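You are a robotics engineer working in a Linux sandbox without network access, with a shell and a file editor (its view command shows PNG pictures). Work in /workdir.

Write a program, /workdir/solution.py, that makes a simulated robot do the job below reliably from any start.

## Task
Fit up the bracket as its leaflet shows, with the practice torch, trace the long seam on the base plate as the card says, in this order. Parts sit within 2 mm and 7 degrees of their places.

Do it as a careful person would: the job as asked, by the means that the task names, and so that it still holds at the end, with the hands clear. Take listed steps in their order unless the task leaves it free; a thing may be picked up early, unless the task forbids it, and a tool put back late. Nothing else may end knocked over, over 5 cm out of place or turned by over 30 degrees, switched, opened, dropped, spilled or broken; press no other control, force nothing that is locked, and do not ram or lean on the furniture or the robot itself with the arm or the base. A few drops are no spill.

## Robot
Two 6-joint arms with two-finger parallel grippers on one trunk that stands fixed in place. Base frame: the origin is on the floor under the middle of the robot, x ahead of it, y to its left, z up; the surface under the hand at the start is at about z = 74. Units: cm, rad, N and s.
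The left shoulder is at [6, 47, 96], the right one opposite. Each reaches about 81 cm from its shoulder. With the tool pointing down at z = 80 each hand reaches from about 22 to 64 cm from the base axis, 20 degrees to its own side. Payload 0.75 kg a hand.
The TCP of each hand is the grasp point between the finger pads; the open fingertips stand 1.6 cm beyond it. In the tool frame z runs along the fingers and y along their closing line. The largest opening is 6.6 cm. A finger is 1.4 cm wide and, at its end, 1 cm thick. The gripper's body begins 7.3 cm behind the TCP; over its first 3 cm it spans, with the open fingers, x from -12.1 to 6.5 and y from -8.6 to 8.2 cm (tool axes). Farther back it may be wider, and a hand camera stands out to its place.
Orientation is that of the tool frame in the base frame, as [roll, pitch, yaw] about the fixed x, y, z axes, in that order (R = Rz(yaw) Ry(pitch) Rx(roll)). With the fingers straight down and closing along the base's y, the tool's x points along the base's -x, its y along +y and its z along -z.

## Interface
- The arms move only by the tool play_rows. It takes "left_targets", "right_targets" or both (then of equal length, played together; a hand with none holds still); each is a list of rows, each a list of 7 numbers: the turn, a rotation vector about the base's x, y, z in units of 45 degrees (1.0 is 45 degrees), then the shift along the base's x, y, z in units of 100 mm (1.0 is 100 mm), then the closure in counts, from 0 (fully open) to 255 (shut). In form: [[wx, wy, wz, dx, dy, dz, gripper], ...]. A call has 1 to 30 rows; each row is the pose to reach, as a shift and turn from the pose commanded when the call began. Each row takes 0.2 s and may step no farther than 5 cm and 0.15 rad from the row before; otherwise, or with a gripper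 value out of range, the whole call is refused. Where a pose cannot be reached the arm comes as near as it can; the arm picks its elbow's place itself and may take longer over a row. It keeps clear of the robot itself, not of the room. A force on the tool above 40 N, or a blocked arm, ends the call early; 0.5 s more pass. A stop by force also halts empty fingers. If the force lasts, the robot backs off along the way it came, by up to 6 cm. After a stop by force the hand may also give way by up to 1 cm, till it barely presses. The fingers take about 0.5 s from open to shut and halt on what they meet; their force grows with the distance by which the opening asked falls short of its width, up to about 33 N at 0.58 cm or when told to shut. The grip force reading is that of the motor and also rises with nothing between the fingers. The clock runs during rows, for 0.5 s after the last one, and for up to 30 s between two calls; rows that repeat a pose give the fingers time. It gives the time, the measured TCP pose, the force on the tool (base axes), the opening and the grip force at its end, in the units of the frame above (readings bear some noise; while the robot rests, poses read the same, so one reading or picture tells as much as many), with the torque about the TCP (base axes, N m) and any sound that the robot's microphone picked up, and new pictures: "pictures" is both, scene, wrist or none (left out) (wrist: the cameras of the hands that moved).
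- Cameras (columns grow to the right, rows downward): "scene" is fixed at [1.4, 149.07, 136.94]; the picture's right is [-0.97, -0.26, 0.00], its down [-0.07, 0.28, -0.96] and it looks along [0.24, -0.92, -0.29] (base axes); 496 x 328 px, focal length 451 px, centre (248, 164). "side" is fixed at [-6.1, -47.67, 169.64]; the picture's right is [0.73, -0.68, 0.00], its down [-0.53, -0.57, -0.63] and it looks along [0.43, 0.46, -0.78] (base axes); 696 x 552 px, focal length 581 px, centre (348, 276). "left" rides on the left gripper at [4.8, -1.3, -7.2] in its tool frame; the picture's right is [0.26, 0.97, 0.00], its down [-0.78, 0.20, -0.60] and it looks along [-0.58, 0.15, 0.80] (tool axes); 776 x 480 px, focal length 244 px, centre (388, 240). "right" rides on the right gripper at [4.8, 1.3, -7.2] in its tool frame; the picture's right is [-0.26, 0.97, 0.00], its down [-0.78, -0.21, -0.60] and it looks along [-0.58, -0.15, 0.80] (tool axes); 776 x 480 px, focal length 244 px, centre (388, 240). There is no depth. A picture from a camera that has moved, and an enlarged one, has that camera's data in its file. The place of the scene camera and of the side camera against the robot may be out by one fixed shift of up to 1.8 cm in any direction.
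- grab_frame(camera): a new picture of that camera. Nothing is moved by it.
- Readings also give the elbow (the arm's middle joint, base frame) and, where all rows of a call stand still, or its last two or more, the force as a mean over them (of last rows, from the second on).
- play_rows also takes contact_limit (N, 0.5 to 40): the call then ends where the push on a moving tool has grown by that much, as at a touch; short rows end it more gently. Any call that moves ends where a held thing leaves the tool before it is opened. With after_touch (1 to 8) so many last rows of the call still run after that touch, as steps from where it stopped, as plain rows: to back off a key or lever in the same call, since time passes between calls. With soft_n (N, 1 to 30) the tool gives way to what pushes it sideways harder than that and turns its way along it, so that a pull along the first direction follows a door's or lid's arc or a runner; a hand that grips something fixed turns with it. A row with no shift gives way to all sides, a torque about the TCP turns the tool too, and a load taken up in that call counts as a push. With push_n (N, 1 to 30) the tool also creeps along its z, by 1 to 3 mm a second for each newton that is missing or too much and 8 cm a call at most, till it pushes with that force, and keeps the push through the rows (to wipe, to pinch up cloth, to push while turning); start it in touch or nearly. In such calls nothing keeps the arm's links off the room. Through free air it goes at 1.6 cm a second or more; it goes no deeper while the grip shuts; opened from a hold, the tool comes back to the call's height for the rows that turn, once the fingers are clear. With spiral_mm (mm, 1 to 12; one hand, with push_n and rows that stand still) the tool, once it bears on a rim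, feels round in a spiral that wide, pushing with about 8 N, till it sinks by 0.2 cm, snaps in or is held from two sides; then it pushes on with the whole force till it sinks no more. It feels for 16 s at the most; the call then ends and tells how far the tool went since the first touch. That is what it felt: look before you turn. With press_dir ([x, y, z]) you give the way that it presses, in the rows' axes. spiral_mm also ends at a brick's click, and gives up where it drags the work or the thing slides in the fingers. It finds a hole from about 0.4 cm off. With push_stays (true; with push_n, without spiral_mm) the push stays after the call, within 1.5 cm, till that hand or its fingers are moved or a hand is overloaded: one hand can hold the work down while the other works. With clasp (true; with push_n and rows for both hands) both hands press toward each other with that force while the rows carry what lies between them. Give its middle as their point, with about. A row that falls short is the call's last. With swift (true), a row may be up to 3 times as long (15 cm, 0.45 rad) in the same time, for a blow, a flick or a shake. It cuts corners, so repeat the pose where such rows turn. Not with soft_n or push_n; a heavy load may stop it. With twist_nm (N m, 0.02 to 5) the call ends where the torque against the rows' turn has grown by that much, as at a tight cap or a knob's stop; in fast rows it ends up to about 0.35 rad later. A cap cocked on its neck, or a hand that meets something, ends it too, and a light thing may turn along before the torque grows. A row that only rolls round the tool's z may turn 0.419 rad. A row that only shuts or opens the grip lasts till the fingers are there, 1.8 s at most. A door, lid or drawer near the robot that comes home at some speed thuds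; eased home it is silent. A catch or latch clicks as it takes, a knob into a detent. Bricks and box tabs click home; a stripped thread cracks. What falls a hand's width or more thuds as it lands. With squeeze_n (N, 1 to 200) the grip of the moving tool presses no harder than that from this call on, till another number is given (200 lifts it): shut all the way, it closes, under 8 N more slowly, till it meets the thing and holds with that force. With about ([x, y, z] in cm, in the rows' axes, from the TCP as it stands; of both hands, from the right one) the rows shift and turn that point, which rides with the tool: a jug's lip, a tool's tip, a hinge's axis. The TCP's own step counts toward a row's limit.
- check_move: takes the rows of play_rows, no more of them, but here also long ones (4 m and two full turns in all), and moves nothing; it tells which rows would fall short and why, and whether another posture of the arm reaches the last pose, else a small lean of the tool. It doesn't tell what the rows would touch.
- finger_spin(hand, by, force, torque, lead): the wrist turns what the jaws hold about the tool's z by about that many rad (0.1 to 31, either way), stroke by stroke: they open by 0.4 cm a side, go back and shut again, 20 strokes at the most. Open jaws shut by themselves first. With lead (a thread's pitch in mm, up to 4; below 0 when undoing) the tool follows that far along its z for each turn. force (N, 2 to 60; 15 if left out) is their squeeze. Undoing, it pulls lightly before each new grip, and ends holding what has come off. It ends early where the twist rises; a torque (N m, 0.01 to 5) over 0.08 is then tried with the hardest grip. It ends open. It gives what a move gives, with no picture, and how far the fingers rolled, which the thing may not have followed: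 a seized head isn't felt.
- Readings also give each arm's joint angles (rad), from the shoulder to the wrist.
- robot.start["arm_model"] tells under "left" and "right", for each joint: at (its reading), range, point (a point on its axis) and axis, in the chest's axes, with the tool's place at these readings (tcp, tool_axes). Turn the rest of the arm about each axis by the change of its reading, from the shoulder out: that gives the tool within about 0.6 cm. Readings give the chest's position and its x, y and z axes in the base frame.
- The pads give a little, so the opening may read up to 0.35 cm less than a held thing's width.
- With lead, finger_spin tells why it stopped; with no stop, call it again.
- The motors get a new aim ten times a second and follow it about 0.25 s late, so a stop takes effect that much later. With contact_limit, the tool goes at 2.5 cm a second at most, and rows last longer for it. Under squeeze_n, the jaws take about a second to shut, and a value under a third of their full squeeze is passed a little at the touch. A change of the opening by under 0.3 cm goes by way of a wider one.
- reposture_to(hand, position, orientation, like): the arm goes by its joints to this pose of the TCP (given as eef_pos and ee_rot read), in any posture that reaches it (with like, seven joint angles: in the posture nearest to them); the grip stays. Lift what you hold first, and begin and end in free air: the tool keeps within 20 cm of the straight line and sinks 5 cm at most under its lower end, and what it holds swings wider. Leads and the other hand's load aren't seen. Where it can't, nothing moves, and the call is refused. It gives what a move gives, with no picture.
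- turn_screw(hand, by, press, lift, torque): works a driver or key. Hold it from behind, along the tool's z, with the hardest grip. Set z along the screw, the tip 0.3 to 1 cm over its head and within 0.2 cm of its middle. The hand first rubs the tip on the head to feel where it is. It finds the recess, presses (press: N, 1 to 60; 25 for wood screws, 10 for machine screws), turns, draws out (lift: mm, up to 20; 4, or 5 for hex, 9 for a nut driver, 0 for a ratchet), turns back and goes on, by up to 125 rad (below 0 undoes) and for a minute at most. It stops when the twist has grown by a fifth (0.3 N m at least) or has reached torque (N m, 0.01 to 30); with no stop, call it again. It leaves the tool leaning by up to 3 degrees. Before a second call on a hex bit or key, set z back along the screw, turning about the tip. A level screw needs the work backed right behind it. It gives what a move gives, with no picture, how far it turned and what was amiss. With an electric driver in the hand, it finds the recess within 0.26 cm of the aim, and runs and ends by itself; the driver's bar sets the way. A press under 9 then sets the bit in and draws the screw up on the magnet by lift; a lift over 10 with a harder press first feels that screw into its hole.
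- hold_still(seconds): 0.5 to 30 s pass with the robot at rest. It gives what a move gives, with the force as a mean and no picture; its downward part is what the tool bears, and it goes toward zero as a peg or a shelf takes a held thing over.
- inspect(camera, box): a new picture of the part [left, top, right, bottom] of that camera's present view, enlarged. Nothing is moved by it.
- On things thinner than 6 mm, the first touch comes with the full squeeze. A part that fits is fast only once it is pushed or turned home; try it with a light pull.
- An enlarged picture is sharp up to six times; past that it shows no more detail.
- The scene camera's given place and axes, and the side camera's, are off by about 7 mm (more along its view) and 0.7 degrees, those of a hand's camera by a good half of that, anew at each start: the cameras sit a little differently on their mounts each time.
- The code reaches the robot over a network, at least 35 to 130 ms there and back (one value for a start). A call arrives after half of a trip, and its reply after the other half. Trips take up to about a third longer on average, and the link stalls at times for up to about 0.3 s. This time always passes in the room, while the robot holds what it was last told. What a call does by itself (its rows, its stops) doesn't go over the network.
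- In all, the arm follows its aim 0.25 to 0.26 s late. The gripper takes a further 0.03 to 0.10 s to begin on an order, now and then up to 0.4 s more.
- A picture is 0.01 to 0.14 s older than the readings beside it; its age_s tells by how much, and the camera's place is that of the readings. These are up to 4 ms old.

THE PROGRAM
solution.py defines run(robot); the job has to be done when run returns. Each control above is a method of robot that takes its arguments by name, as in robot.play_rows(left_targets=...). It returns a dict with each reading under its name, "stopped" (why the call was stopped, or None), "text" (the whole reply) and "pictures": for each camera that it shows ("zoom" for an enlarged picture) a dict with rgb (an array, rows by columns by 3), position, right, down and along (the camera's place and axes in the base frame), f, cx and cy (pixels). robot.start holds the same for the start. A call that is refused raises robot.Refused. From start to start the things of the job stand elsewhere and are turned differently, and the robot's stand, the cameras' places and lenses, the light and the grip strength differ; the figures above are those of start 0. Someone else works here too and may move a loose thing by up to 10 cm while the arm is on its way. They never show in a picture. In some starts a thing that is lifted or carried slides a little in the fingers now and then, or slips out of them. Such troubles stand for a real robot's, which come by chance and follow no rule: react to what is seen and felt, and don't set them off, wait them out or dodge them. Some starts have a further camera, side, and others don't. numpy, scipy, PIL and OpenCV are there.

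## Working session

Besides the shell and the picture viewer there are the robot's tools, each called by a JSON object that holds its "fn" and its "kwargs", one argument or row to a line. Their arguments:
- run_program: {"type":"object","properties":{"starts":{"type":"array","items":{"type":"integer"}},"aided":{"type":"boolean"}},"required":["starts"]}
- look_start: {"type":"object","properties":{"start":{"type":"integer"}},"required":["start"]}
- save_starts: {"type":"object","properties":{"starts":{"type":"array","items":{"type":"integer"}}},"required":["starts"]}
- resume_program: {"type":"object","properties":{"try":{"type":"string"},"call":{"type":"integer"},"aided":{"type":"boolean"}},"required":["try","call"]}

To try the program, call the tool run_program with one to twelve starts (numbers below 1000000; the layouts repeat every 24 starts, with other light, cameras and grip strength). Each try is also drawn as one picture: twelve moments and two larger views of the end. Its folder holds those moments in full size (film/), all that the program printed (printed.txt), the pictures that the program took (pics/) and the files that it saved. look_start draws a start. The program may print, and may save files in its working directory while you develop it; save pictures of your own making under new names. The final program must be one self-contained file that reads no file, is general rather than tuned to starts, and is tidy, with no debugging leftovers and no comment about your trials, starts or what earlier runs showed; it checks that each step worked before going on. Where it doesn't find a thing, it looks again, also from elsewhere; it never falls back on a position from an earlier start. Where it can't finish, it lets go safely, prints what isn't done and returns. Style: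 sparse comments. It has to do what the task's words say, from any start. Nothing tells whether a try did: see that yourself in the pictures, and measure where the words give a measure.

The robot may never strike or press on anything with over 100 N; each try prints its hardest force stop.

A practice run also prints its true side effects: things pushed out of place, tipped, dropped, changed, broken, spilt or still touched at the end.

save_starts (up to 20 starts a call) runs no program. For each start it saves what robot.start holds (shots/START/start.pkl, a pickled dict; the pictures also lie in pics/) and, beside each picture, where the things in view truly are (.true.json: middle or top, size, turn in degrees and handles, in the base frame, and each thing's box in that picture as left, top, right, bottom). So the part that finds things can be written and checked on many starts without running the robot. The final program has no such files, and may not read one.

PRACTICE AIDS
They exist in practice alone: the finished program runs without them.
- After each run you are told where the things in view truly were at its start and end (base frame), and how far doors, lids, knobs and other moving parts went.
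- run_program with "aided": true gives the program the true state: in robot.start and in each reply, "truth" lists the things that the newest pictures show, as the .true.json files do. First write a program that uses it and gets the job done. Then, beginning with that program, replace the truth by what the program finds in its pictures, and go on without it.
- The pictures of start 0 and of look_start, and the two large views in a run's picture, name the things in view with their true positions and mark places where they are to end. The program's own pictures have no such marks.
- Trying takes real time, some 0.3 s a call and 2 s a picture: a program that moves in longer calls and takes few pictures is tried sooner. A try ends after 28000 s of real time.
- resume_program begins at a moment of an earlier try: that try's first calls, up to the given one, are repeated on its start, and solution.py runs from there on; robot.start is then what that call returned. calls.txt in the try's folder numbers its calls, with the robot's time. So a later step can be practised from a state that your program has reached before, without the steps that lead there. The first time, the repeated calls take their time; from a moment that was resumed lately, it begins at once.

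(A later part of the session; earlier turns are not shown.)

```bash
cd /workdir && cat src/m_skills.py
```

```text
# ---------------------------------------------------------------- handling

PARKED = {'left': np.array([-0.25, -0.45, 1.9, 0, 1.35, 0]), 'right': np.array([0.25, -0.45, 1.9, 0, 1.35, 0])}
IN_PADS = np.array([[0.15, 1, 0.15], [1, 0.1, 1]])


class Hands(Planner):
    def __init__(self, robot):
        super().__init__(robot)
        self.taken, self.placed = set(), {}

    def park(self, hand):
        if abs(self.arms[hand].q - PARKED[hand]).max() > 0.1:
            self.travel(hand, PARKED[hand])

    def reach(self, hand, T):
        """Travel to a pose, the other arm making way if need be."""
        goal, rival = self.joints(hand, T), other(hand)
        if leeway(goal) < -0.1:
            raise Trouble(f'the {hand} hand cannot reach there')
        if not self.held(rival):
            path = self.steps(hand, self.arms[hand].q, goal)
            if self.room(hand, path, self.skin(hand), [(shape, T) for shape, T in self.arm_bulk(rival)], 4, -99).min() < 4:
                self.park(rival)
        self.travel(hand, goal)
        self.check_hold(hand)

    def shape_hand(self, hand, opening):
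        """Set the opening of an empty hand, away from all that its fingers could touch."""
        skin = np.vstack([hand_skin(hand, width) for width in np.linspace(self.arms[hand].width, opening, 4)])
        if self.room(hand, self.arms[hand].q[None], skin, self.obstacles(hand)) < 0.5:
            self.park(hand)
        self.grip(hand, opening)

    def watch(self, hand, points, skip=(), sweep=(), floor=TABLE, stay=True):
        """Bring a free hand to where its camera has a good view of the points, across the other hand's view."""
        arm, middle, count, uniform = self.arms[hand], points.mean(0), 900, self.rng.uniform
        along = unit(unit(middle - SHOULDER[hand]) - uniform(0, 1.2, (count, 1)) ** 2 * EZ + self.rng.normal(size=(count, 3)) * 0.6)
        turns = tool_axes(along, np.cross(EZ, along) + self.rng.normal(size=(count, 3)) * 0.4)
        mount = self.where(hand + ' camera', hand)
        ahead = mount[:3, 3] + uniform(15, 40, (count, 1)) * (EZ - uniform(0, 0.4, (count, 1)) * EX)
        q = np.vstack([arm.q] * stay + [self.joints(hand, pose(middle, turns) @ pose(-ahead), 1)])
        q = q[leeway(q) > 0.05]
        q = q[self.room(hand, q, hand_skin(hand, MOST_OPEN), self.obstacles(hand) + list(sweep), 5, floor) > 3.5]
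        eyes = self.true_pose(hand, q) @ mount
        local, sight = apply(inv(eyes), points), middle - eyes[:, :3, 3]
        seen = self.lenses[hand].shows(local, 15)
        for shape, T in hand_bulk(hand, inv(mount), arm.width)[1:]:
            seen[seen] = ~hidden(local[seen], shape, T, 0)
        for (k, point), (shape, T) in itertools.product(enumerate(points), self.obstacles(hand, skip)):
            seen[:, k] &= ~hidden(eyes[:, :3, 3] - point, shape, shifted(T, -point), -0.05)
        crossing = norm(np.cross(unit(sight), unit(middle - self.where(other(hand) + ' camera')[:3, 3])), axis=1)
        change = norm(unit(sight) - unit(middle - self.where(hand + ' camera')[:3, 3]), axis=1)
        merit = seen.mean(1) ** 2 * (0.5 + crossing) / (norm(sight, axis=1) + 14)
        merit *= 1 - 0.25 * (q != arm.q).any(1) if stay else ramp(change, 0, 0.6)
        for best in q[np.argsort(-merit)[:3]]:
            if (best == arm.q).all():
                return
            path = self.route(hand, best)
            if path is not None:
                self.play(hand, path)
                return

    def outline(self, name):
        skin = SKINS.get(kind_of(name), shape_of(name).corners)
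        return apply(self.where(name), skin[::len(skin) // 30 + 1])

    def study(self, name, cameras):
        """Look at a thing and what is round it. Gives the best share of its edges that was seen."""
        shares = [self.take_in(picture).get(name) for picture in self.close_ups(cameras, self.outline(name), 4)]
        return max([share for share in shares if share is not None], default=None)

    def check_lean(self, name, pictures):
        """A plate in its slots stands upright or leans well over. Gives its share of each picture."""
        T = self.belief.local[name] @ spun(EX, -np.arcsin(self.belief.local[name][2, 1]))
        if name in self.placed and abs(twist_of(inv(self.placed[name].pose) @ T) * [0, 8, 8, 1, 1, 1.5]).max() < 0.3:
            T = self.placed[name].pose
        self.belief.put(name, self.belief.parent[name], T, 0.012, 0.05 if name in self.placed else 0.1)
        shares = self.hunt(name, [T], pictures, [name], -1)
        if any(0 < share < 0.6 for share in shares):
            upright = self.belief.saved()
            self.belief.loosen(name, [0.05, 0, 0], 0.04)
            leaning = self.hunt(name, T @ spun(EX, [-0.42, -0.28, -0.15, 0.15, 0.28, 0.42]), pictures, [name], sum(shares) + 0.2)
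            if leaning:
                return leaning
            self.belief.restore(upright)
        return shares

    def ground(self, name):
        """A loose thing rests on what is under it and does not sink into that. A plate that is nearly level is level."""
        if name in FIXTURES or self.belief.parent[name]:
            return
        up = self.where(name)[:3, :3] @ RESTS[kind_of(name)][0, 2, :3]
        if name in ('base', *PLATES) and np.ptp((shape_of(name).corners @ self.where(name)[:3, :3].T)[:, :2] @ up[:2]) < 0.35 < abs(up[2]):
            self.belief.loosen(name, 0.02, 0)
            self.belief.measure(self.belief.frame(name)[1][:2], np.cross(up, EZ * up[2])[:2], 0.002)
        for attempt in range(3):
            T, J = self.belief.frame(name)
            points = apply(T, SKINS[kind_of(name)])
            gaps, raised = distances(np.stack([points, points + 0.1 * EZ]), self.scenery([name]), 1)
            lowest = np.where(raised - gaps > 0.09, gaps, np.inf).argmin()
            if -0.6 < gaps[lowest] < (-0.04 if attempt else 0.7):
                self.belief.loosen(name, 0, gaps[lowest] / 2 * EZ, pose(R=T[:3, :3].T))
                self.belief.measure((adjoint(pose(-points[lowest])) @ J)[5:], -gaps[[lowest]], 0.04)

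    def find_in_hand(self, name, cameras, points=None):
        """See how a held thing sits, and hunt for it where it has slid. Gives each camera's share of it."""
        hand = self.belief.parent[name]
        pictures = self.close_ups(cameras, self.outline(name) if points is None else points, 4)
        self.belief.loosen(name, *IN_PADS * [[0.02], [0.08]], self.where(hand, name))
        shares = {picture.camera: self.take_in(picture).get(name) for picture in pictures}
        pictures = [picture for picture in pictures if shares[picture.camera] is not None]
        shares = {picture.camera: shares[picture.camera] for picture in pictures}
        if min(shares.values(), default=1) < 0.45 or max(shares.values(), default=1) < 0.55:
            before = self.belief.saved()
            self.belief.loosen(name, *IN_PADS * [[0.12], [0.4]], self.where(hand, name))
            slides = self.rng.normal(size=(24, 6)) * [0, 0.4, 0, 0.8, 0, 0.8] * np.linspace(0, 1, 24)[:, None] ** 0.5
            bar = max(sum(shares.values()) + 0.25, 0.6 * len(shares))
            found = self.hunt(name, nudge(slides) @ self.where(name, hand), pictures[::-1], [name], bar)
            note('hunted', name, shares, found)
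            if found:
                return dict(zip(shares, found[::-1]))
            self.belief.restore(before)
            if max(shares.values()) < 0.5:
                raise Lost(name)
        return shares

    def close_on(self, name, hand, grasp, place):
        """Shut a hand on a thing, as if that were at the place. Gives how the thing then sits in the hand."""
        giver, like = self.belief.parent[name], inv(self.where(name)) @ place

        def goal():
            return self.where(name) @ like @ grasp.pose

        self.shape_hand(hand, grasp.opening)
        self.reach(hand, backed(goal()))
        if giver in HANDS:
            if self.find_in_hand(name, [giver, hand]).get(hand, 1) < 0.45:
                raise Trouble(f'the {hand} hand does not make out the {name}')
        else:
            self.belief.loosen(name, [0, 0, 0.01], [0.1, 0.1, 0.02], pose(R=self.where(name)[:3, :3].T))
            share = self.study(name, [hand])
            if share is None or 0.3 < share < 0.5:
                self.watch(other(hand), self.outline(name), [name])
                share = self.study(name, [other(hand), 'side'])
            if (share or 0) < 0.5:
                self.lose(name)
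        back = self.clear_at(hand, name, like @ grasp.pose)
        self.slide(hand, backed(goal(), back))
        self.study(name, [hand, giver])
        self.settle(hand, backed(goal(), back), tolerance=0.15)
        self.slide(hand, goal(), 0.5, contact_limit=18)
        if gap(self.where(hand), goal())[0] > 0.7:
            self.slide(hand, backed(goal()))
            raise Trouble(f'the {hand} hand touched something on its way to the {name}')
        self.settle(hand, goal(), tolerance=0.1, upright=0.7)
        if giver is None:
            self.touch_down(hand, name)
        off = twist_of(inv(self.where(hand)) @ goal()) * [0, 1, 0, 1, 0, 1]
        if abs(self.grip(hand, 0) - grasp.width + 0.1) > 0.35:
            self.let_go(hand, grasp.opening)
            if giver in HANDS:
                raise Trouble(f'the {hand} hand missed the {name}')
            self.lose(name)
        return nudge(off) @ inv(grasp.pose)

    def pick(self, name, hand, grasp, run):
        """Take a thing from where it rests, or from the other hand."""
        giver = self.belief.parent[name]
        in_hand = self.close_on(name, hand, grasp, run[0])
        self.taken.add(name)
        self.placed.pop(name, None)
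        drag = (run[-1] - run[0])[:3, 3] * [1, 1, 0]
        if norm(drag) > 1:
            self.slide(hand, shifted(self.where(hand), drag + 0.3 * EZ), 0.5)
        self.belief.put(name, hand, in_hand, *IN_PADS * [[0.04], [0.15]])
        if giver in HANDS:
            self.steady(hand)
            self.let_go(giver, self.arms[giver].width + 1.6)
        else:
            self.slide(hand, shifted(self.where(hand), LIFT * EZ), 0.6)
        self.check_hold(hand)
        self.find_in_hand(name, [hand, giver])
        if giver is None and name in LOOKALIKES:
            pictures = self.close_ups([hand, other(hand), 'side'], self.outline(name), 3)
            self.hunt(name, self.belief.local[name] @ LOOKALIKES[name], pictures, [name], 0, 1)

    def straighten(self, name, place):
        """Set a leaning plate upright, by shutting the fingers on it where it should stand."""
        grasps = grasps_of(name)
        grasps = Grasp(*(values[grasps.width < 1] for values in grasps._replace(opening=grasps.opening + 2.2)))
        costs = np.array([self.fits(hand, name, grasps, place[None, None])[0] for hand in HANDS]) + grasps.cost / 3
        h, j = np.unravel_index(costs.argmin(), costs.shape)
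        if np.isfinite(costs[h, j]):
            self.close_on(name, HANDS[h], Grasp(*(values[j] for values in grasps)), place)
            self.let_go(HANDS[h], grasps.opening[j])
            self.belief.put(name, 'base', self.where(None, 'base') @ place, 0.02, 0.08)
            self.check_plates(HANDS[h])

    def check_plates(self, hand):
        """See whether the plates that stand in the base plate have come to lean."""
        plates = [name for name in PLATES if name in self.things and self.belief.parent[name] == 'base']
        if plates:
            pictures = self.close_ups([other(hand), 'side', hand], np.vstack([self.outline(name) for name in plates]), 2)
            for picture in pictures:
                self.take_in(picture)
            for name in plates:
                self.check_lean(name, pictures)

    def clear_at(self, hand, name, tool):
        """How far behind a grasp the fingertips are clear of the thing."""
        skin = apply(inv(tool), SKINS[kind_of(name)])
        return min(PAD_END + 0.4 - skin[abs(skin[:, 0]) < 1.5, 2].min(initial=1), BACK_OFF)

    def steady(self, hand):
        """Take up or give up a weight without moving."""
        self.play(hand, self.arms[hand].q[None])

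    def let_go(self, hand, opening):
        self.steady(hand)
        self.grip(hand, opening)
        self.slide(hand, backed(self.where(hand)), 0.7)

    def bring(self, name, runs, opens=True):
        """Get a thing into a hand that can take it along one of the runs. Gives the hand and the run."""
        for _ in range(10):
            step, cost = self.plan(name, runs(), opens)
            holder = self.belief.parent[name]
            if np.isinf(cost):
                self.unblock(name, runs, opens)
            elif step.action == 'finish':
                return step.hand, step.run
            elif step.action == 'lay':
                self.lay(name, holder, step.run[0])
            elif step.action == 'pass':
                self.reach(holder, step.run[0] @ self.where(holder, name))
                self.pick(name, step.hand, step.grasp, [self.where(name)])
            else:
                self.pick(name, step.hand, step.grasp, step.run)
        raise Trouble(f'no way to bring the {name} to its place')

    def put_down(self, name, home=None):
        """Lay a thing back where it was, if the hand can do that directly, or else on a free part of the table."""
        if home is not None and self.can_go(name, with_lift(home[None])):
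            return self.lay(name, self.belief.parent[name], home)
        places = self.free_places(name)
        hand, run = self.bring(name, lambda: with_lift(places))
        self.lay(name, hand, run[0])

    def in_the_way(self, name, possible):
        """The fewest movable things that have to go before something is possible."""
        def possible_without(gone):
            self.things = [thing for thing in everything if thing not in gone]
            result = possible()
            self.things = everything
            return result

        everything = self.things
        gone = [thing for thing in everything if thing not in (name, *FIXTURES) and self.belief.parent[thing] in (None, 'board')]
        if not possible_without(gone):
            return []
        for thing in sorted(gone, key=lambda thing: self.belief.parent[thing] is None):
            if possible_without(set(gone) - {thing}):
                gone.remove(thing)
        return gone

    def unblock(self, name, runs, opens):
        """Free the hand, or take away what is in the way, or push the thing to where it can be grasped."""
        def can_bring():
            return self.pickings(name, grasps)[1] and any(np.isfinite(self.fits(hand, name, grasps, runs(), opens)).any() for hand in HANDS)

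        def clear(things):
            for thing in things:
                if np.isfinite(self.plan(thing, with_lift(self.free_places(thing)))[1]):
                    self.put_down(thing)
                    return True

        grasps = grasps_of(kind_of(name))
        if self.belief.parent[name] in HANDS:
            done = clear([name])
        else:
            done = (clear(self.in_the_way(name, can_bring)) or self.shove(name)
                    or clear(self.in_the_way(name, lambda: self.plan_shove(name))))
        if not done:
            raise Trouble(f'no way to move the {name}')

    def shove(self, name):
        """Push a thing along with the fingertips. Tells whether there was a way to."""
        planned, start = self.plan_shove(name), self.where(name)
        if not planned:
            return False
        hand, stroke, opening, place = planned
        self.shape_hand(hand, opening)
        self.reach(hand, backed(stroke[0]))
        if (self.study(name, [hand, 'side']) or 0) < 0.5 or gap(start, self.where(name))[0] > 1:
            self.lose(name)
        moved = self.where(name) @ inv(start)
        stroke = shifted(stroke, (moved @ stroke[0] - stroke[0])[:3, 3])
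        self.settle(hand, backed(stroke[0], 1.2), tolerance=0.15)
        self.slide(hand, stroke[0], 0.5)
        self.touch_down(hand, name)
        self.play(hand, self.joints(hand, shifted(stroke, (self.where(hand) - stroke[0])[2, 3] * EZ)), push=2)
        note('shoved', (self.where(hand) - stroke[-1])[:3, 3], self.arms[hand].force, place[:3, 3])
        self.slide(hand, backed(stroke[-3]), 0.6)
        self.belief.put(name, None, place, [0.03, 0.03, 0.15], [0.6, 0.6, 0.1])
        self.taken.add(name)
        self.check_resting(name, hand)
        return True

    def touch_down(self, hand, name):
        """Bring fingertips that are just over what a thing lies on down onto that."""
        tips = apply(self.where(hand), hand_skin(hand, self.arms[hand].width)[:2 * len(FINGER_SKIN)])
        under, lower = distances(np.stack([tips, tips - 0.1 * EZ]), self.scenery([name]), 1).min(1)
        if under - lower > 0.09 and under < 0.4:
            self.slide(hand, shifted(self.where(hand), -(under + 0.05) * EZ), 0.1)

    def check_resting(self, name, hand):
        if (self.study(name, [hand, other(hand), 'side']) or 0) < 0.55:
            self.lose(name)
        self.ground(name)

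    def lay(self, name, hand, place):
        self.reach(hand, shifted(place, LIFT * EZ) @ self.where(hand, name))
        self.watch(other(hand), self.outline(name), [name])
        with contextlib.suppress(Lost):
            self.find_in_hand(name, [hand, other(hand)])
        self.slide(hand, shifted(place, 0.5 * EZ) @ self.where(hand, name), 0.5)
        self.settle(hand, shifted(place, 0.5 * EZ) @ self.where(hand, name), tolerance=0.15)
        self.sink(hand, lambda height: shifted(place, height * EZ) @ self.where(hand, name))
        self.belief.put(name, None, shifted(place, -LET_FALL * (name in PLATES) * EZ), 0.05, [0.3, 0.3, 0.05])
        self.let_go(hand, self.arms[hand].width + 1.6)
        self.check_resting(name, hand)

    def enter(self, hand, tool, rim, foot):
        """Take a held thing's foot past the rim of its opening: by the shoulder alone, so that it cannot drift."""
        arm, entry = self.arms[hand], self.joints(hand, tool(rim - 0.05))
        down = np.eye(6)[1] / -jacobian(hand, entry, foot)[5, 1]
        self.settle(hand, self.true_pose(hand, entry - 0.3 * down), foot, 0.05, 0.3)
        note('over', (self.where(hand) - tool(rim))[:3, 3])
        drop = apply(self.where(hand) - tool(rim - 0.25), foot)[2]
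        self.play(hand, np.linspace(arm.q, arm.q + drop * down, 6)[1:], rest=False)

    def sink(self, hand, tool, force=4, clicks=False):
        """Go on down to height 0, pressing a little where it sticks, and harder where a click is due."""
        def height():
            return (self.where(hand) - tool(0))[2, 3]

        push = 0
        self.heard.clear()
        for _ in range(16):
            before = height()
            self.slide(hand, tool(max(before - 0.35, -0.2)), 0.12, rest=False, push=push)
            note('sink', push, round(height(), 2), self.arms[hand].force)
            if before - height() < 0.12:
                push += 4
            if self.clicked() or push > (20 if clicks and height() < 1 else force if height() > 0.15 else 0):
                return

    def clicked(self):
        return any('snap' in sound or 'click' in sound for sound in self.heard)

    def seat(self, name, seat):
        def runs():
            return self.where(seat.parent) @ seat_runs(name, seat)

        hand, run = self.bring(name, runs)
        seated, cameras = inv(self.where(seat.parent)) @ run[0], [hand, other(hand), 'side']
        is_pin, corners = kind_of(name) == 'pin', shape_of(name).corners

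        def tool(height, away=0.0):
            return self.where(seat.parent) @ shifted(seated, height * EZ + away * seat.away) @ self.where(hand, name)

        self.reach(hand, tool(seat.depth + 2.5, 1.5))
        points = apply(run[0] @ inv(self.where(name)), self.outline(name))
        self.watch(other(hand), points, [name])
        self.look(hand)
        self.find_in_hand(name, cameras)
        for attempt in range(5):
            if not self.can_go(name, runs()):
                return self.slide(hand, shifted(self.where(hand), LIFT * EZ))
            self.slide(hand, tool(seat.depth + 0.9, 0.4), 0.6, rest=False)
            self.slide(hand, tool(seat.depth + 0.35), 0.2)
            if self.find_in_hand(name, cameras[:2]).get(other(hand), 0) < 0.5 or attempt in (2, 4):
                self.watch(other(hand), points, [name], stay=False)
                self.look(other(hand))
                self.find_in_hand(name, cameras[:2])
            self.enter(hand, tool, seat.depth, apply(self.where(name, hand), -seat.depth * EZ * (name != 'base')))
            self.sink(hand, tool, 4 if name in PLATES else 8, is_pin)
            self.find_in_hand(name, cameras[:2])
            heights = apply(self.where(name, seat.parent) - seated, corners)[:, 2]
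            note('down', apply(self.where(name, seat.parent) - seated, corners).mean(0), heights.max(), self.arms[hand].force)
            if heights.max() < (1.0 if is_pin else 0.25):
                break
            self.slide(hand, shifted(self.where(hand), EZ * (seat.depth + 0.6 - heights.min())), 0.3)
        else:
            raise Trouble(f'the {name} does not go in')
        self.belief.attach(name, seat.parent)
        self.placed[name] = seat
        self.let_go(hand, self.arms[hand].width + 1.6)
        self.belief.loosen(name, 0.06, 0.12)
        self.study(name, cameras[:2])
        self.check_plates(hand)
        note('seated', twist_of(inv(seated) @ self.where(name, seat.parent)))
        if is_pin and not self.clicked():
            self.press(name)

    def press(self, name):
        """Press a pin home with shut fingertips."""
        tips = fingertips(range(0, 360, 20), 0)

        def top():
            return pose(apply(self.where(name), 2.4 * EZ))

        costs = np.array([self.fits(hand, name, tips, with_lift(top()[None]))[0] for hand in HANDS]) + tips.cost
        h, j = np.unravel_index(costs.argmin(), costs.shape)
        hand = HANDS[h]
        if np.isinf(costs[h, j]):
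            raise Trouble(f'no way to press the {name}')

        def goal(height):
            return shifted(top() @ tips.pose[j], height * EZ)

        self.shape_hand(hand, 0)
        self.reach(hand, goal(3))
        self.look(hand)
        self.slide(hand, goal(0.8))
        self.study(name, [hand])
        self.settle(hand, goal(0.5), [0, 0, PAD_END], 0.12)
        self.sink(hand, lambda height: goal(height - 0.5), 8, True)
        self.steady(hand)
        self.slide(hand, goal(3))
        self.belief.loosen(name, 0.05, [0.05, 0.05, 0.4])
        self.study(name, [hand])
        note('pressed', self.where(name, 'base')[:3, 3])
```

```bash
cd /workdir && cat src/p_job.py src/j_grasps.py
```

```text
# ---------------------------------------------------------------- the job

Seat = namedtuple('Seat', 'parent pose depth away')
SEATS = {'base': Seat('jig', pose([0, 0, BLOCK_TOP + 0.3]), 0.8, np.zeros(3)),
         'web': Seat('base', pose([-0.4, 1.6, 0.3]), 0.6, np.zeros(3)),
         'gusset': Seat('base', pose([-5.8, -0.65, 0.3], ACROSS), 0.6, -EY),
         'end': Seat('base', pose([7.14, 0, 0.3], ACROSS), 0.6, EX)}
PIN_SEATS = [Seat('base', pose([x, 0, 0.3]), 2.0, np.zeros(3)) for x in PIN_HOLES]
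SEAM = np.array([[-5.55, 1.35, 0.3], [6.89, 1.35, 0.3]])
BEAD = grid(np.arange(-4, 5.4, 0.15), [1.2], [0.45])
ORDER = ('base', 'pin 0', 'pin 1', 'web', 'gusset', 'end')
OVER_JIG = Shape().solid(grid((-13, 13), (-5.2, 5.2), (1.2, 12)), None)


def seats_of(name):
    return PIN_SEATS if kind_of(name) == 'pin' else [SEATS[name]]


def seat_runs(name, seat):
    seated = seat.pose @ like_poses(kind_of(name))
    return np.stack([seated, shifted(seated, seat.away + EZ * (seat.depth + 1.5))], 1)


def seam_runs():
    """Poses of the torch on the base plate from the gusset to the end plate, for each slope and each roll about the nozzle."""
    tips = np.linspace(*SEAM + [[0.65, -0.24, 0.14], [-0.65, -0.24, 0.14]], 3)
    runs = []
    for slope, roll in itertools.product(rad([40, 45, 50]), rad(np.arange(0, 360, 15))):
        middle = rot(-EX * (slope - np.pi / 4)) @ rot(NOZZLE * roll)
        side = np.cross(middle @ NOZZLE, EX)
        runs.append([pose(tip, rot(side * lean) @ middle) @ pose(-TIP) for tip, lean in zip(tips, rad([-21, 0, 21]))])
    return np.array(runs)


class Job(Survey):
    def __init__(self, robot):
        super().__init__(robot)
        self.traced = False

    def clear_seam_runs(self):
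        runs = self.where('base') @ seam_runs()
        body = SKINS['torch'][norm(SKINS['torch'] - TIP, axis=1) > 7]
        return runs[distances(apply(runs, body), self.scenery(['torch']), 2).min((1, 2)) > 1.2]

    def bead(self, cameras):
        """Which points of the seam the cameras see, and which of them show the yellow bead."""
        seen, yellow = np.zeros((2, len(BEAD)), bool)
        for picture in self.close_ups(cameras, apply(self.where('base'), BEAD), 3):
            if self.take_in(picture).get('base', 0) >= 0.6:
                points = apply(self.where('base', picture.camera + ' camera'), BEAD + np.array([0, -0.1, 0.1])[:, None, None] * [0, 1, 1])
                clear = picture.shows(points[0]) & ~np.any([hidden(points[0], shape, T, margin + 0.1)
                                                            for _, (shape, T, margin) in self.screens(picture.camera)], 0)
                paint = cv2.remap(tint_of(picture.blurred(1), YELLOW), picture.pixels(points).astype('f4'), None, cv2.INTER_LINEAR)
                seen, yellow = seen | clear, yellow | clear & (paint.max(0) > 0.4)
        return seen, yellow

    def trace(self):
        hand, run = self.bring('torch', self.clear_seam_runs, False)
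        first, last = (self.where(None, 'base') @ T @ pose(TIP) for T in run[::2])
        tips = np.concatenate([[first], between(first, last, 72)])
        cameras = [hand, other(hand), 'side']

        def tool(tip, standoff=0.0):
            return self.where('base') @ tip @ pose(-TIP - standoff * NOZZLE) @ self.where(hand, 'torch')

        def look():
            self.find_in_hand('torch', cameras, apply(self.where('torch'), [TIP, TIP - 5 * NOZZLE]))
            note('tip', apply(self.where('torch', 'base'), TIP))
            return apply(self.where('torch', 'base'), TIP)

        self.reach(hand, tool(first, 5))
        sweep = [part for q in self.joints(hand, tool(tips[::18])) for part in self.arm_bulk(hand, q=q)]
        self.watch(other(hand), apply(self.where('base'), tips[::8, :3, 3]), ['torch'], sweep)
        self.look(hand)
        self.look(other(hand))
        for attempt in range(3):
            for standoff in (2.0, 0.8):
                look()
                self.slide(hand, tool(first, standoff), 0.25)
            look()
            point = apply(self.where('torch', hand), TIP)
            self.settle(hand, tool(first, 0.4), point, 0.1, 1)
            self.slide(hand, tool(first), 0.1)
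            self.settle(hand, tool(first), point, 0.1, 1)
            misses = [look()[1:] - SEAM[0, 1:]]
            for part in np.split(tips[1:], [20, 42, 64]):
                for piece in np.array_split(part, len(part) // 8):
                    self.play(hand, self.joints(hand, tool(piece)), rest=len(part) < 10, learn=True)
                misses.append(look()[1:] - SEAM[0, 1:])
            self.slide(hand, tool(last, 4), 0.2)
            note('misses', norm(misses, axis=1))
            seen, yellow = self.bead(cameras)
            if not seen.all():
                self.watch(other(hand), apply(self.where('base'), BEAD[~seen]), sweep=sweep)
                seen, yellow = np.array([seen, yellow]) | self.bead([other(hand)])
            note('bead', seen.mean(), yellow.mean())
            if (yellow == seen).all() and (seen.all() or norm(misses, axis=1).max() < 0.42):
                return self.check_plates(hand)
            self.play(hand, self.joints(hand, tool(tips[::-3], 4)))
        raise Trouble('the bead has gaps')

    def height_in(self, name, seat):
        """How high a part stands over its seat; infinite where it is not in it."""
        if self.belief.parent[name] in HANDS:
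            return np.inf
        T = inv(seat.pose) @ self.where(name, seat.parent)
        turn = np.arccos(min(T[2, 2], 1)) if kind_of(name) == 'pin' else norm(rotvec(T[:3, :3]))
        if norm(T[:2, 3]) > 0.3 or turn > 0.3 or abs(T[2, 3]) > 1.6:
            return np.inf
        return max(apply(T, x * EX)[2] for x in shape_of(name).corners[:, 0])

    def seated(self, name):
        if name in PLATES:
            return self.height_in(name, SEATS[name]) < 0.19 and self.where(name, 'base')[2, 2] > np.cos(0.06)
        return any(self.height_in(name, seat) < 0.25 for seat in seats_of(name))

    def make_way(self, name):
        """Take off the jig the loose things that are in a part's way."""
        space = [(OVER_JIG, self.where('jig'))]
        for thing in PARTS:
            if thing != name and (thing == 'torch' or min(self.height_in(thing, seat) for seat in seats_of(thing)) > 2):
                if distances(apply(self.where(thing), SKINS[kind_of(thing)]), space, 1, 0).min() < 0:
                    self.put_down(thing)

    def fit_pin(self):
        """Press home a pin that stands in its hole, or else set the one that is easier to start with."""
        pins, holes = [name for name in PARTS if kind_of(name) == 'pin'], list(PIN_SEATS)
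        for name, seat in itertools.product(list(pins), PIN_SEATS):
            if self.height_in(name, seat) < 2:
                if not self.seated(name):
                    return self.press(name)
                pins.remove(name)
                holes = [hole for hole in holes if hole is not seat]
        costs = np.array([[min(self.plan(name, self.where('base') @ seat_runs(name, seat))[1], 99) for seat in holes] for name in pins])
        i, j = np.unravel_index((1.01 * costs + costs[::-1, ::-1]).argmin(), costs.shape)
        self.make_way(pins[i])
        self.seat(pins[i], holes[j])

    def undone(self):
        steps = [name for name in ORDER if name not in self.things or not self.seated(name)]
        return steps + ['seam'] * (not self.traced)

    def next_step(self):
        step = self.undone()[0]
        note('STEP', step)
        self.traced = False
        for name in filter(None, map(self.held, HANDS)):
            if kind_of(name) != {'seam': 'torch'}.get(step, kind_of(step)):
                self.put_down(name)
        if step == 'seam':
            home = None if self.belief.parent['torch'] in HANDS else self.where('torch')
            self.trace()
            self.traced = True
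            self.put_down('torch', home)
        elif kind_of(step) == 'pin':
            self.fit_pin()
        else:
            if step in PLATES and self.height_in(step, SEATS[step]) < 0.3:
                self.straighten(step, self.where('base') @ SEATS[step].pose)
            if not self.seated(step):
                self.make_way(step)
                self.seat(step, SEATS[step])

    def draw_back(self):
        """After a mishap: open the hands that hold nothing, and raise both from what they are near."""
        for hand, arm in self.arms.items():
            if self.room(hand, arm.q[None], self.skin(hand), self.obstacles(hand)) < 1:
                with contextlib.suppress(Trouble):
                    self.slide(hand, shifted(self.where(hand), LIFT * EZ) if self.held(hand) else backed(self.where(hand)), 0.5)

    def empty_hands(self):
        for name in filter(None, map(self.held, HANDS)):
            self.put_down(name)

    def work(self):
        troubles = []
        for _ in range(20):
            try:
                self.survey()
                if not self.undone() and not any(map(self.held, HANDS)):
                    return
                if troubles[-2:] == troubles[-1:] * 2 != []:
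                    self.empty_hands()
                for _ in range(10):
                    if self.undone():
                        self.next_step()
                self.empty_hands()
            except Trouble as trouble:
                note('TROUBLE', repr(trouble))
                troubles.append(str(trouble))
                if troubles[-5:] == troubles[-1:] * 5:
                    raise
                self.draw_back()

    def leave(self):
        """Lay down what the hands still hold, and take them away."""
        for hand in HANDS:
            with contextlib.suppress(Trouble):
                if self.held(hand):
                    self.put_down(self.held(hand))
                self.park(hand)


def run(robot):
    job = Job(robot)
    try:
        for hand in HANDS:
            job.go_to_lookout(hand, *LOOKOUTS[0][hand])
            job.calibrate(hand)
        job.work()
    except (Trouble, robot.Refused) as trouble:
        print('Stopped:', trouble)
    job.leave()
    if job.undone():
        print('Not done:', ', '.join(job.undone()))


# ---------------------------------------------------------------- ways to hold and to lay down each thing

PAD_END, PAD_HALF_WIDTH, BACK_OFF = 1.6, 0.7, 4.0
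Grasp = namedtuple('Grasp', 'pose width opening cost')
CENTRE_OF_MASS = {'base': (0, 0, 0), 'web': (0, 0, 2.9), 'gusset': (0.3, 0, 1.9), 'end': (0.2, 0, 2.9),
                  'pin': (0, 0, 1.0), 'torch': (0, 2, 0)}
DEEP, SHALLOW = (2.0, 2.9), (0.8, 1.1, 1.45, 2.0)


def box_outline(a0, a1, b0, b1):
    return [(a0, b0), (a1, b0), (a1, b1), (a0, b1)]


def lying(kind, R):
    """The thing so turned, on the plane z = 0, with its centre of mass over the origin."""
    T = pose(R=R)
    return shifted(T, -np.r_[apply(T, CENTRE_OF_MASS[kind])[:2], apply(T, SHAPES[kind].corners)[:, 2].min()])


ON_EDGE = [rot(EX * np.pi / 2), rot(-EX * np.pi / 2)]
RESTS = {kind: np.array([lying(kind, R) for R in turns]) for kind, turns in {
    'base': [np.eye(3), rot(EX * np.pi)], 'web': ON_EDGE, 'gusset': ON_EDGE, 'end': ON_EDGE,
    'pin': [np.eye(3), rot(EY * np.pi / 2), rot(EX * np.pi)],
    'torch': [rot(EX * rad(13.3)), rot(EY * np.pi / 2), rot(-EY * np.pi / 2), rot(EY * np.pi)]}.items()}
# Where the pads can bear: closing axis, middle along it, width, outline in the other two axes, offsets, depths, cost.
PATCHES = {
    'base': [(1, 0, 5.8, box_outline(-11, 11, -0.3, 0.3), (-1.5, -0.9, 0, 0.9, 1.5), SHALLOW, 0),
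             (2, 0, 0.6, box_outline(-11, 11, -2.9, 2.9), (0,), (3.2,), 1)],
    'web': [(1, 0, 0.5, WEB, (-3, -1.5, 0, 1.5, 3), DEEP, 0),
            (2, 3, 6, box_outline(-1.8, 1.8, -0.25, 0.25), (-0.6, 0, 0.6), SHALLOW[:2], 1)],
    'gusset': [(1, 0, 0.5, GUSSET, (-1.5, -0.75, 0, 0.75, 1.5), (1.5, 2.2), 0),
               (0, 0, 3.7, box_outline(-0.25, 0.25, 0, 1.4), (-1.2, -0.8, -0.4, 0, 0.4, 0.8, 1.2), SHALLOW[:2], 1),
               (2, 2.575, 5.15, box_outline(0.83, 1.85, -0.25, 0.25), (-1.4, -1, -0.5, 0.5, 1, 1.4), SHALLOW[:1], 1)],
    'end': [(1, 0, 0.5, END_PLATE, (-1.8, -0.9, 0, 0.9, 1.8), DEEP, 0),
            (0, 0, 5.2, box_outline(-0.25, 0.25, 0, 3.4), (-1, -0.5, 0, 0.5, 1), SHALLOW[:2], 1)],
    'pin': [(1, 0, 1.8, box_outline(-0.15, 0.15, 0, 2.3), (-0.35, 0, 0.35), (0.8, 1.1, 1.5, 1.9), 0),
            (1, 0, 0.8, box_outline(-0.15, 0.15, -2, 0), (-2.5, 0, 2.5), (0.9, 1.5), 1),
            (2, 0.2, 4.4, box_outline(-0.28, 0.28, -0.28, 0.28), (0,), (1.3,), 1)],
    'torch': [(0, 0, 3, box_outline(-5.4, 5.4, -1, 1), (-2.5, 0, 2.5), (1.9, 2.7), 0),
              (2, 0, 3.5, box_outline(-0.8, 0.8, -5.4, 5.4), (-2.5, 0, 2.5), (1.9, 2.7), 0)],
}


def patch_grasps(kind, axis, middle, width, outline, offsets, depths, extra):
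    """The grasps on a patch: at the given depths, and as deep as the fingers get where the thing lies on the table."""
    plane, closing = np.delete(np.eye(3), axis, 0), np.eye(3)[axis]
    centre = plane @ CENTRE_OF_MASS[kind]
    low, high, heft = np.min(outline, 0), np.max(outline, 0), 0.12 + WEIGHT[kind] / 7
    points = grid(*(np.arange(a + 0.05, b, 0.1) for a, b in zip(low, high)))
    sides = ConvexHull(outline).equations
    points = points[(points @ sides[:, :2].T + sides[:, 2]).max(1) < 0] - centre
    rests = RESTS[kind][abs(RESTS[kind][:, 2, axis]) < 0.01]
    for angle, offset, flip in itertools.product(rad(np.arange(0, 360, 15)), offsets, (-1, 1)):
        along, across = np.array([np.cos(angle), np.sin(angle)]), np.array([-np.sin(angle), np.cos(angle)])
        strip = points[abs(points @ across - offset) < PAD_HALF_WIDTH]
        if not len(strip):
            continue
        first = (strip @ along).min()
        start = pose((centre + offset * across + (first - PAD_END) * along) @ plane + middle * closing,
                     tool_axes(along @ plane, closing * flip))
        flush = [(apply(T, FINGER_BULK[1].corners)[:, 2].min() - 0.18) / -T[2, 2] for T in rests @ start if T[2, 2] < -0.4]
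        for depth, gain in [(depth, 0) for depth in depths] + [(depth, 0.2) for depth in flush if depth < depths[0]]:
            tip = first + depth + gain
            borne = strip[strip @ along < tip]
            if len(borne) > 12:
                sure = ((borne @ along < tip - 0.2) & (abs(borne @ across - offset) < PAD_HALF_WIDTH - 0.15)).mean()
                lever, moment = norm(borne - borne.mean(0), axis=1).mean(), norm(borne.mean(0)) * heft
                cost = extra + (0.3 + 0.35 * moment) / lever + 1.5 * (1 - sure) + (0.5 + heft) * ramp(depth, 2.2, 0.3)
                if cost < 5.2 + 7 * gain:
                    yield start @ pose(depth * EZ), width, min(width + 1.6, MOST_OPEN), cost + 6 * gain


@functools.cache
def grasps_of(kind):
    found = [grasp for patch in PATCHES[kind] for grasp in patch_grasps(kind, *patch)]
    thing = [(SHAPES[kind], np.eye(4))]
    found = [grasp for grasp in found if all(
        distances(apply(grasp[0], hand_skin(hand, grasp[1] + 0.5)), thing, 1, -99).min() > 0.2 for hand in HANDS)]
    return Grasp(*map(np.array, zip(*found)))


def backed(T, distance=BACK_OFF):
    return T @ pose(-distance * EZ)


def like_poses(kind):
    """The turns that leave a thing looking the same."""
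    return spun(EZ, rad(np.arange(0, 360, 20 if kind == 'pin' else 360)))


def fingertips(yaws, opening):
    """Ways to stand the fingers' ends on the origin."""
    turns = [rot(EZ * yaw) @ rot(EY * tilt) @ rot(EX * np.pi) for yaw, tilt in rad(grid(yaws, (-62, -50, -35, -20, 0, 20, 35, 50, 62)))]
    tools = np.array([pose(R=R) @ pose([PAD_HALF_WIDTH * np.sign(R[2, 0].round(2)), 0, -PAD_END]) for R in turns])
    return Grasp(tools, *np.full((2, len(tools)), opening), 2 + 2 * tools[:, 2, 2])


HALF_TURNS = np.concatenate([spun(EZ, [0, np.pi]), spun(EZ, [0, np.pi]) @ spun(EX, np.pi)])
LOOKALIKES = {'base': HALF_TURNS, 'web': pose(3 * EZ) @ HALF_TURNS[::2] @ pose(-3 * EZ)}
WORK_SPACE = Shape().solid(grid((-14, 14), (-7, 6), (0, 12)), None)
```

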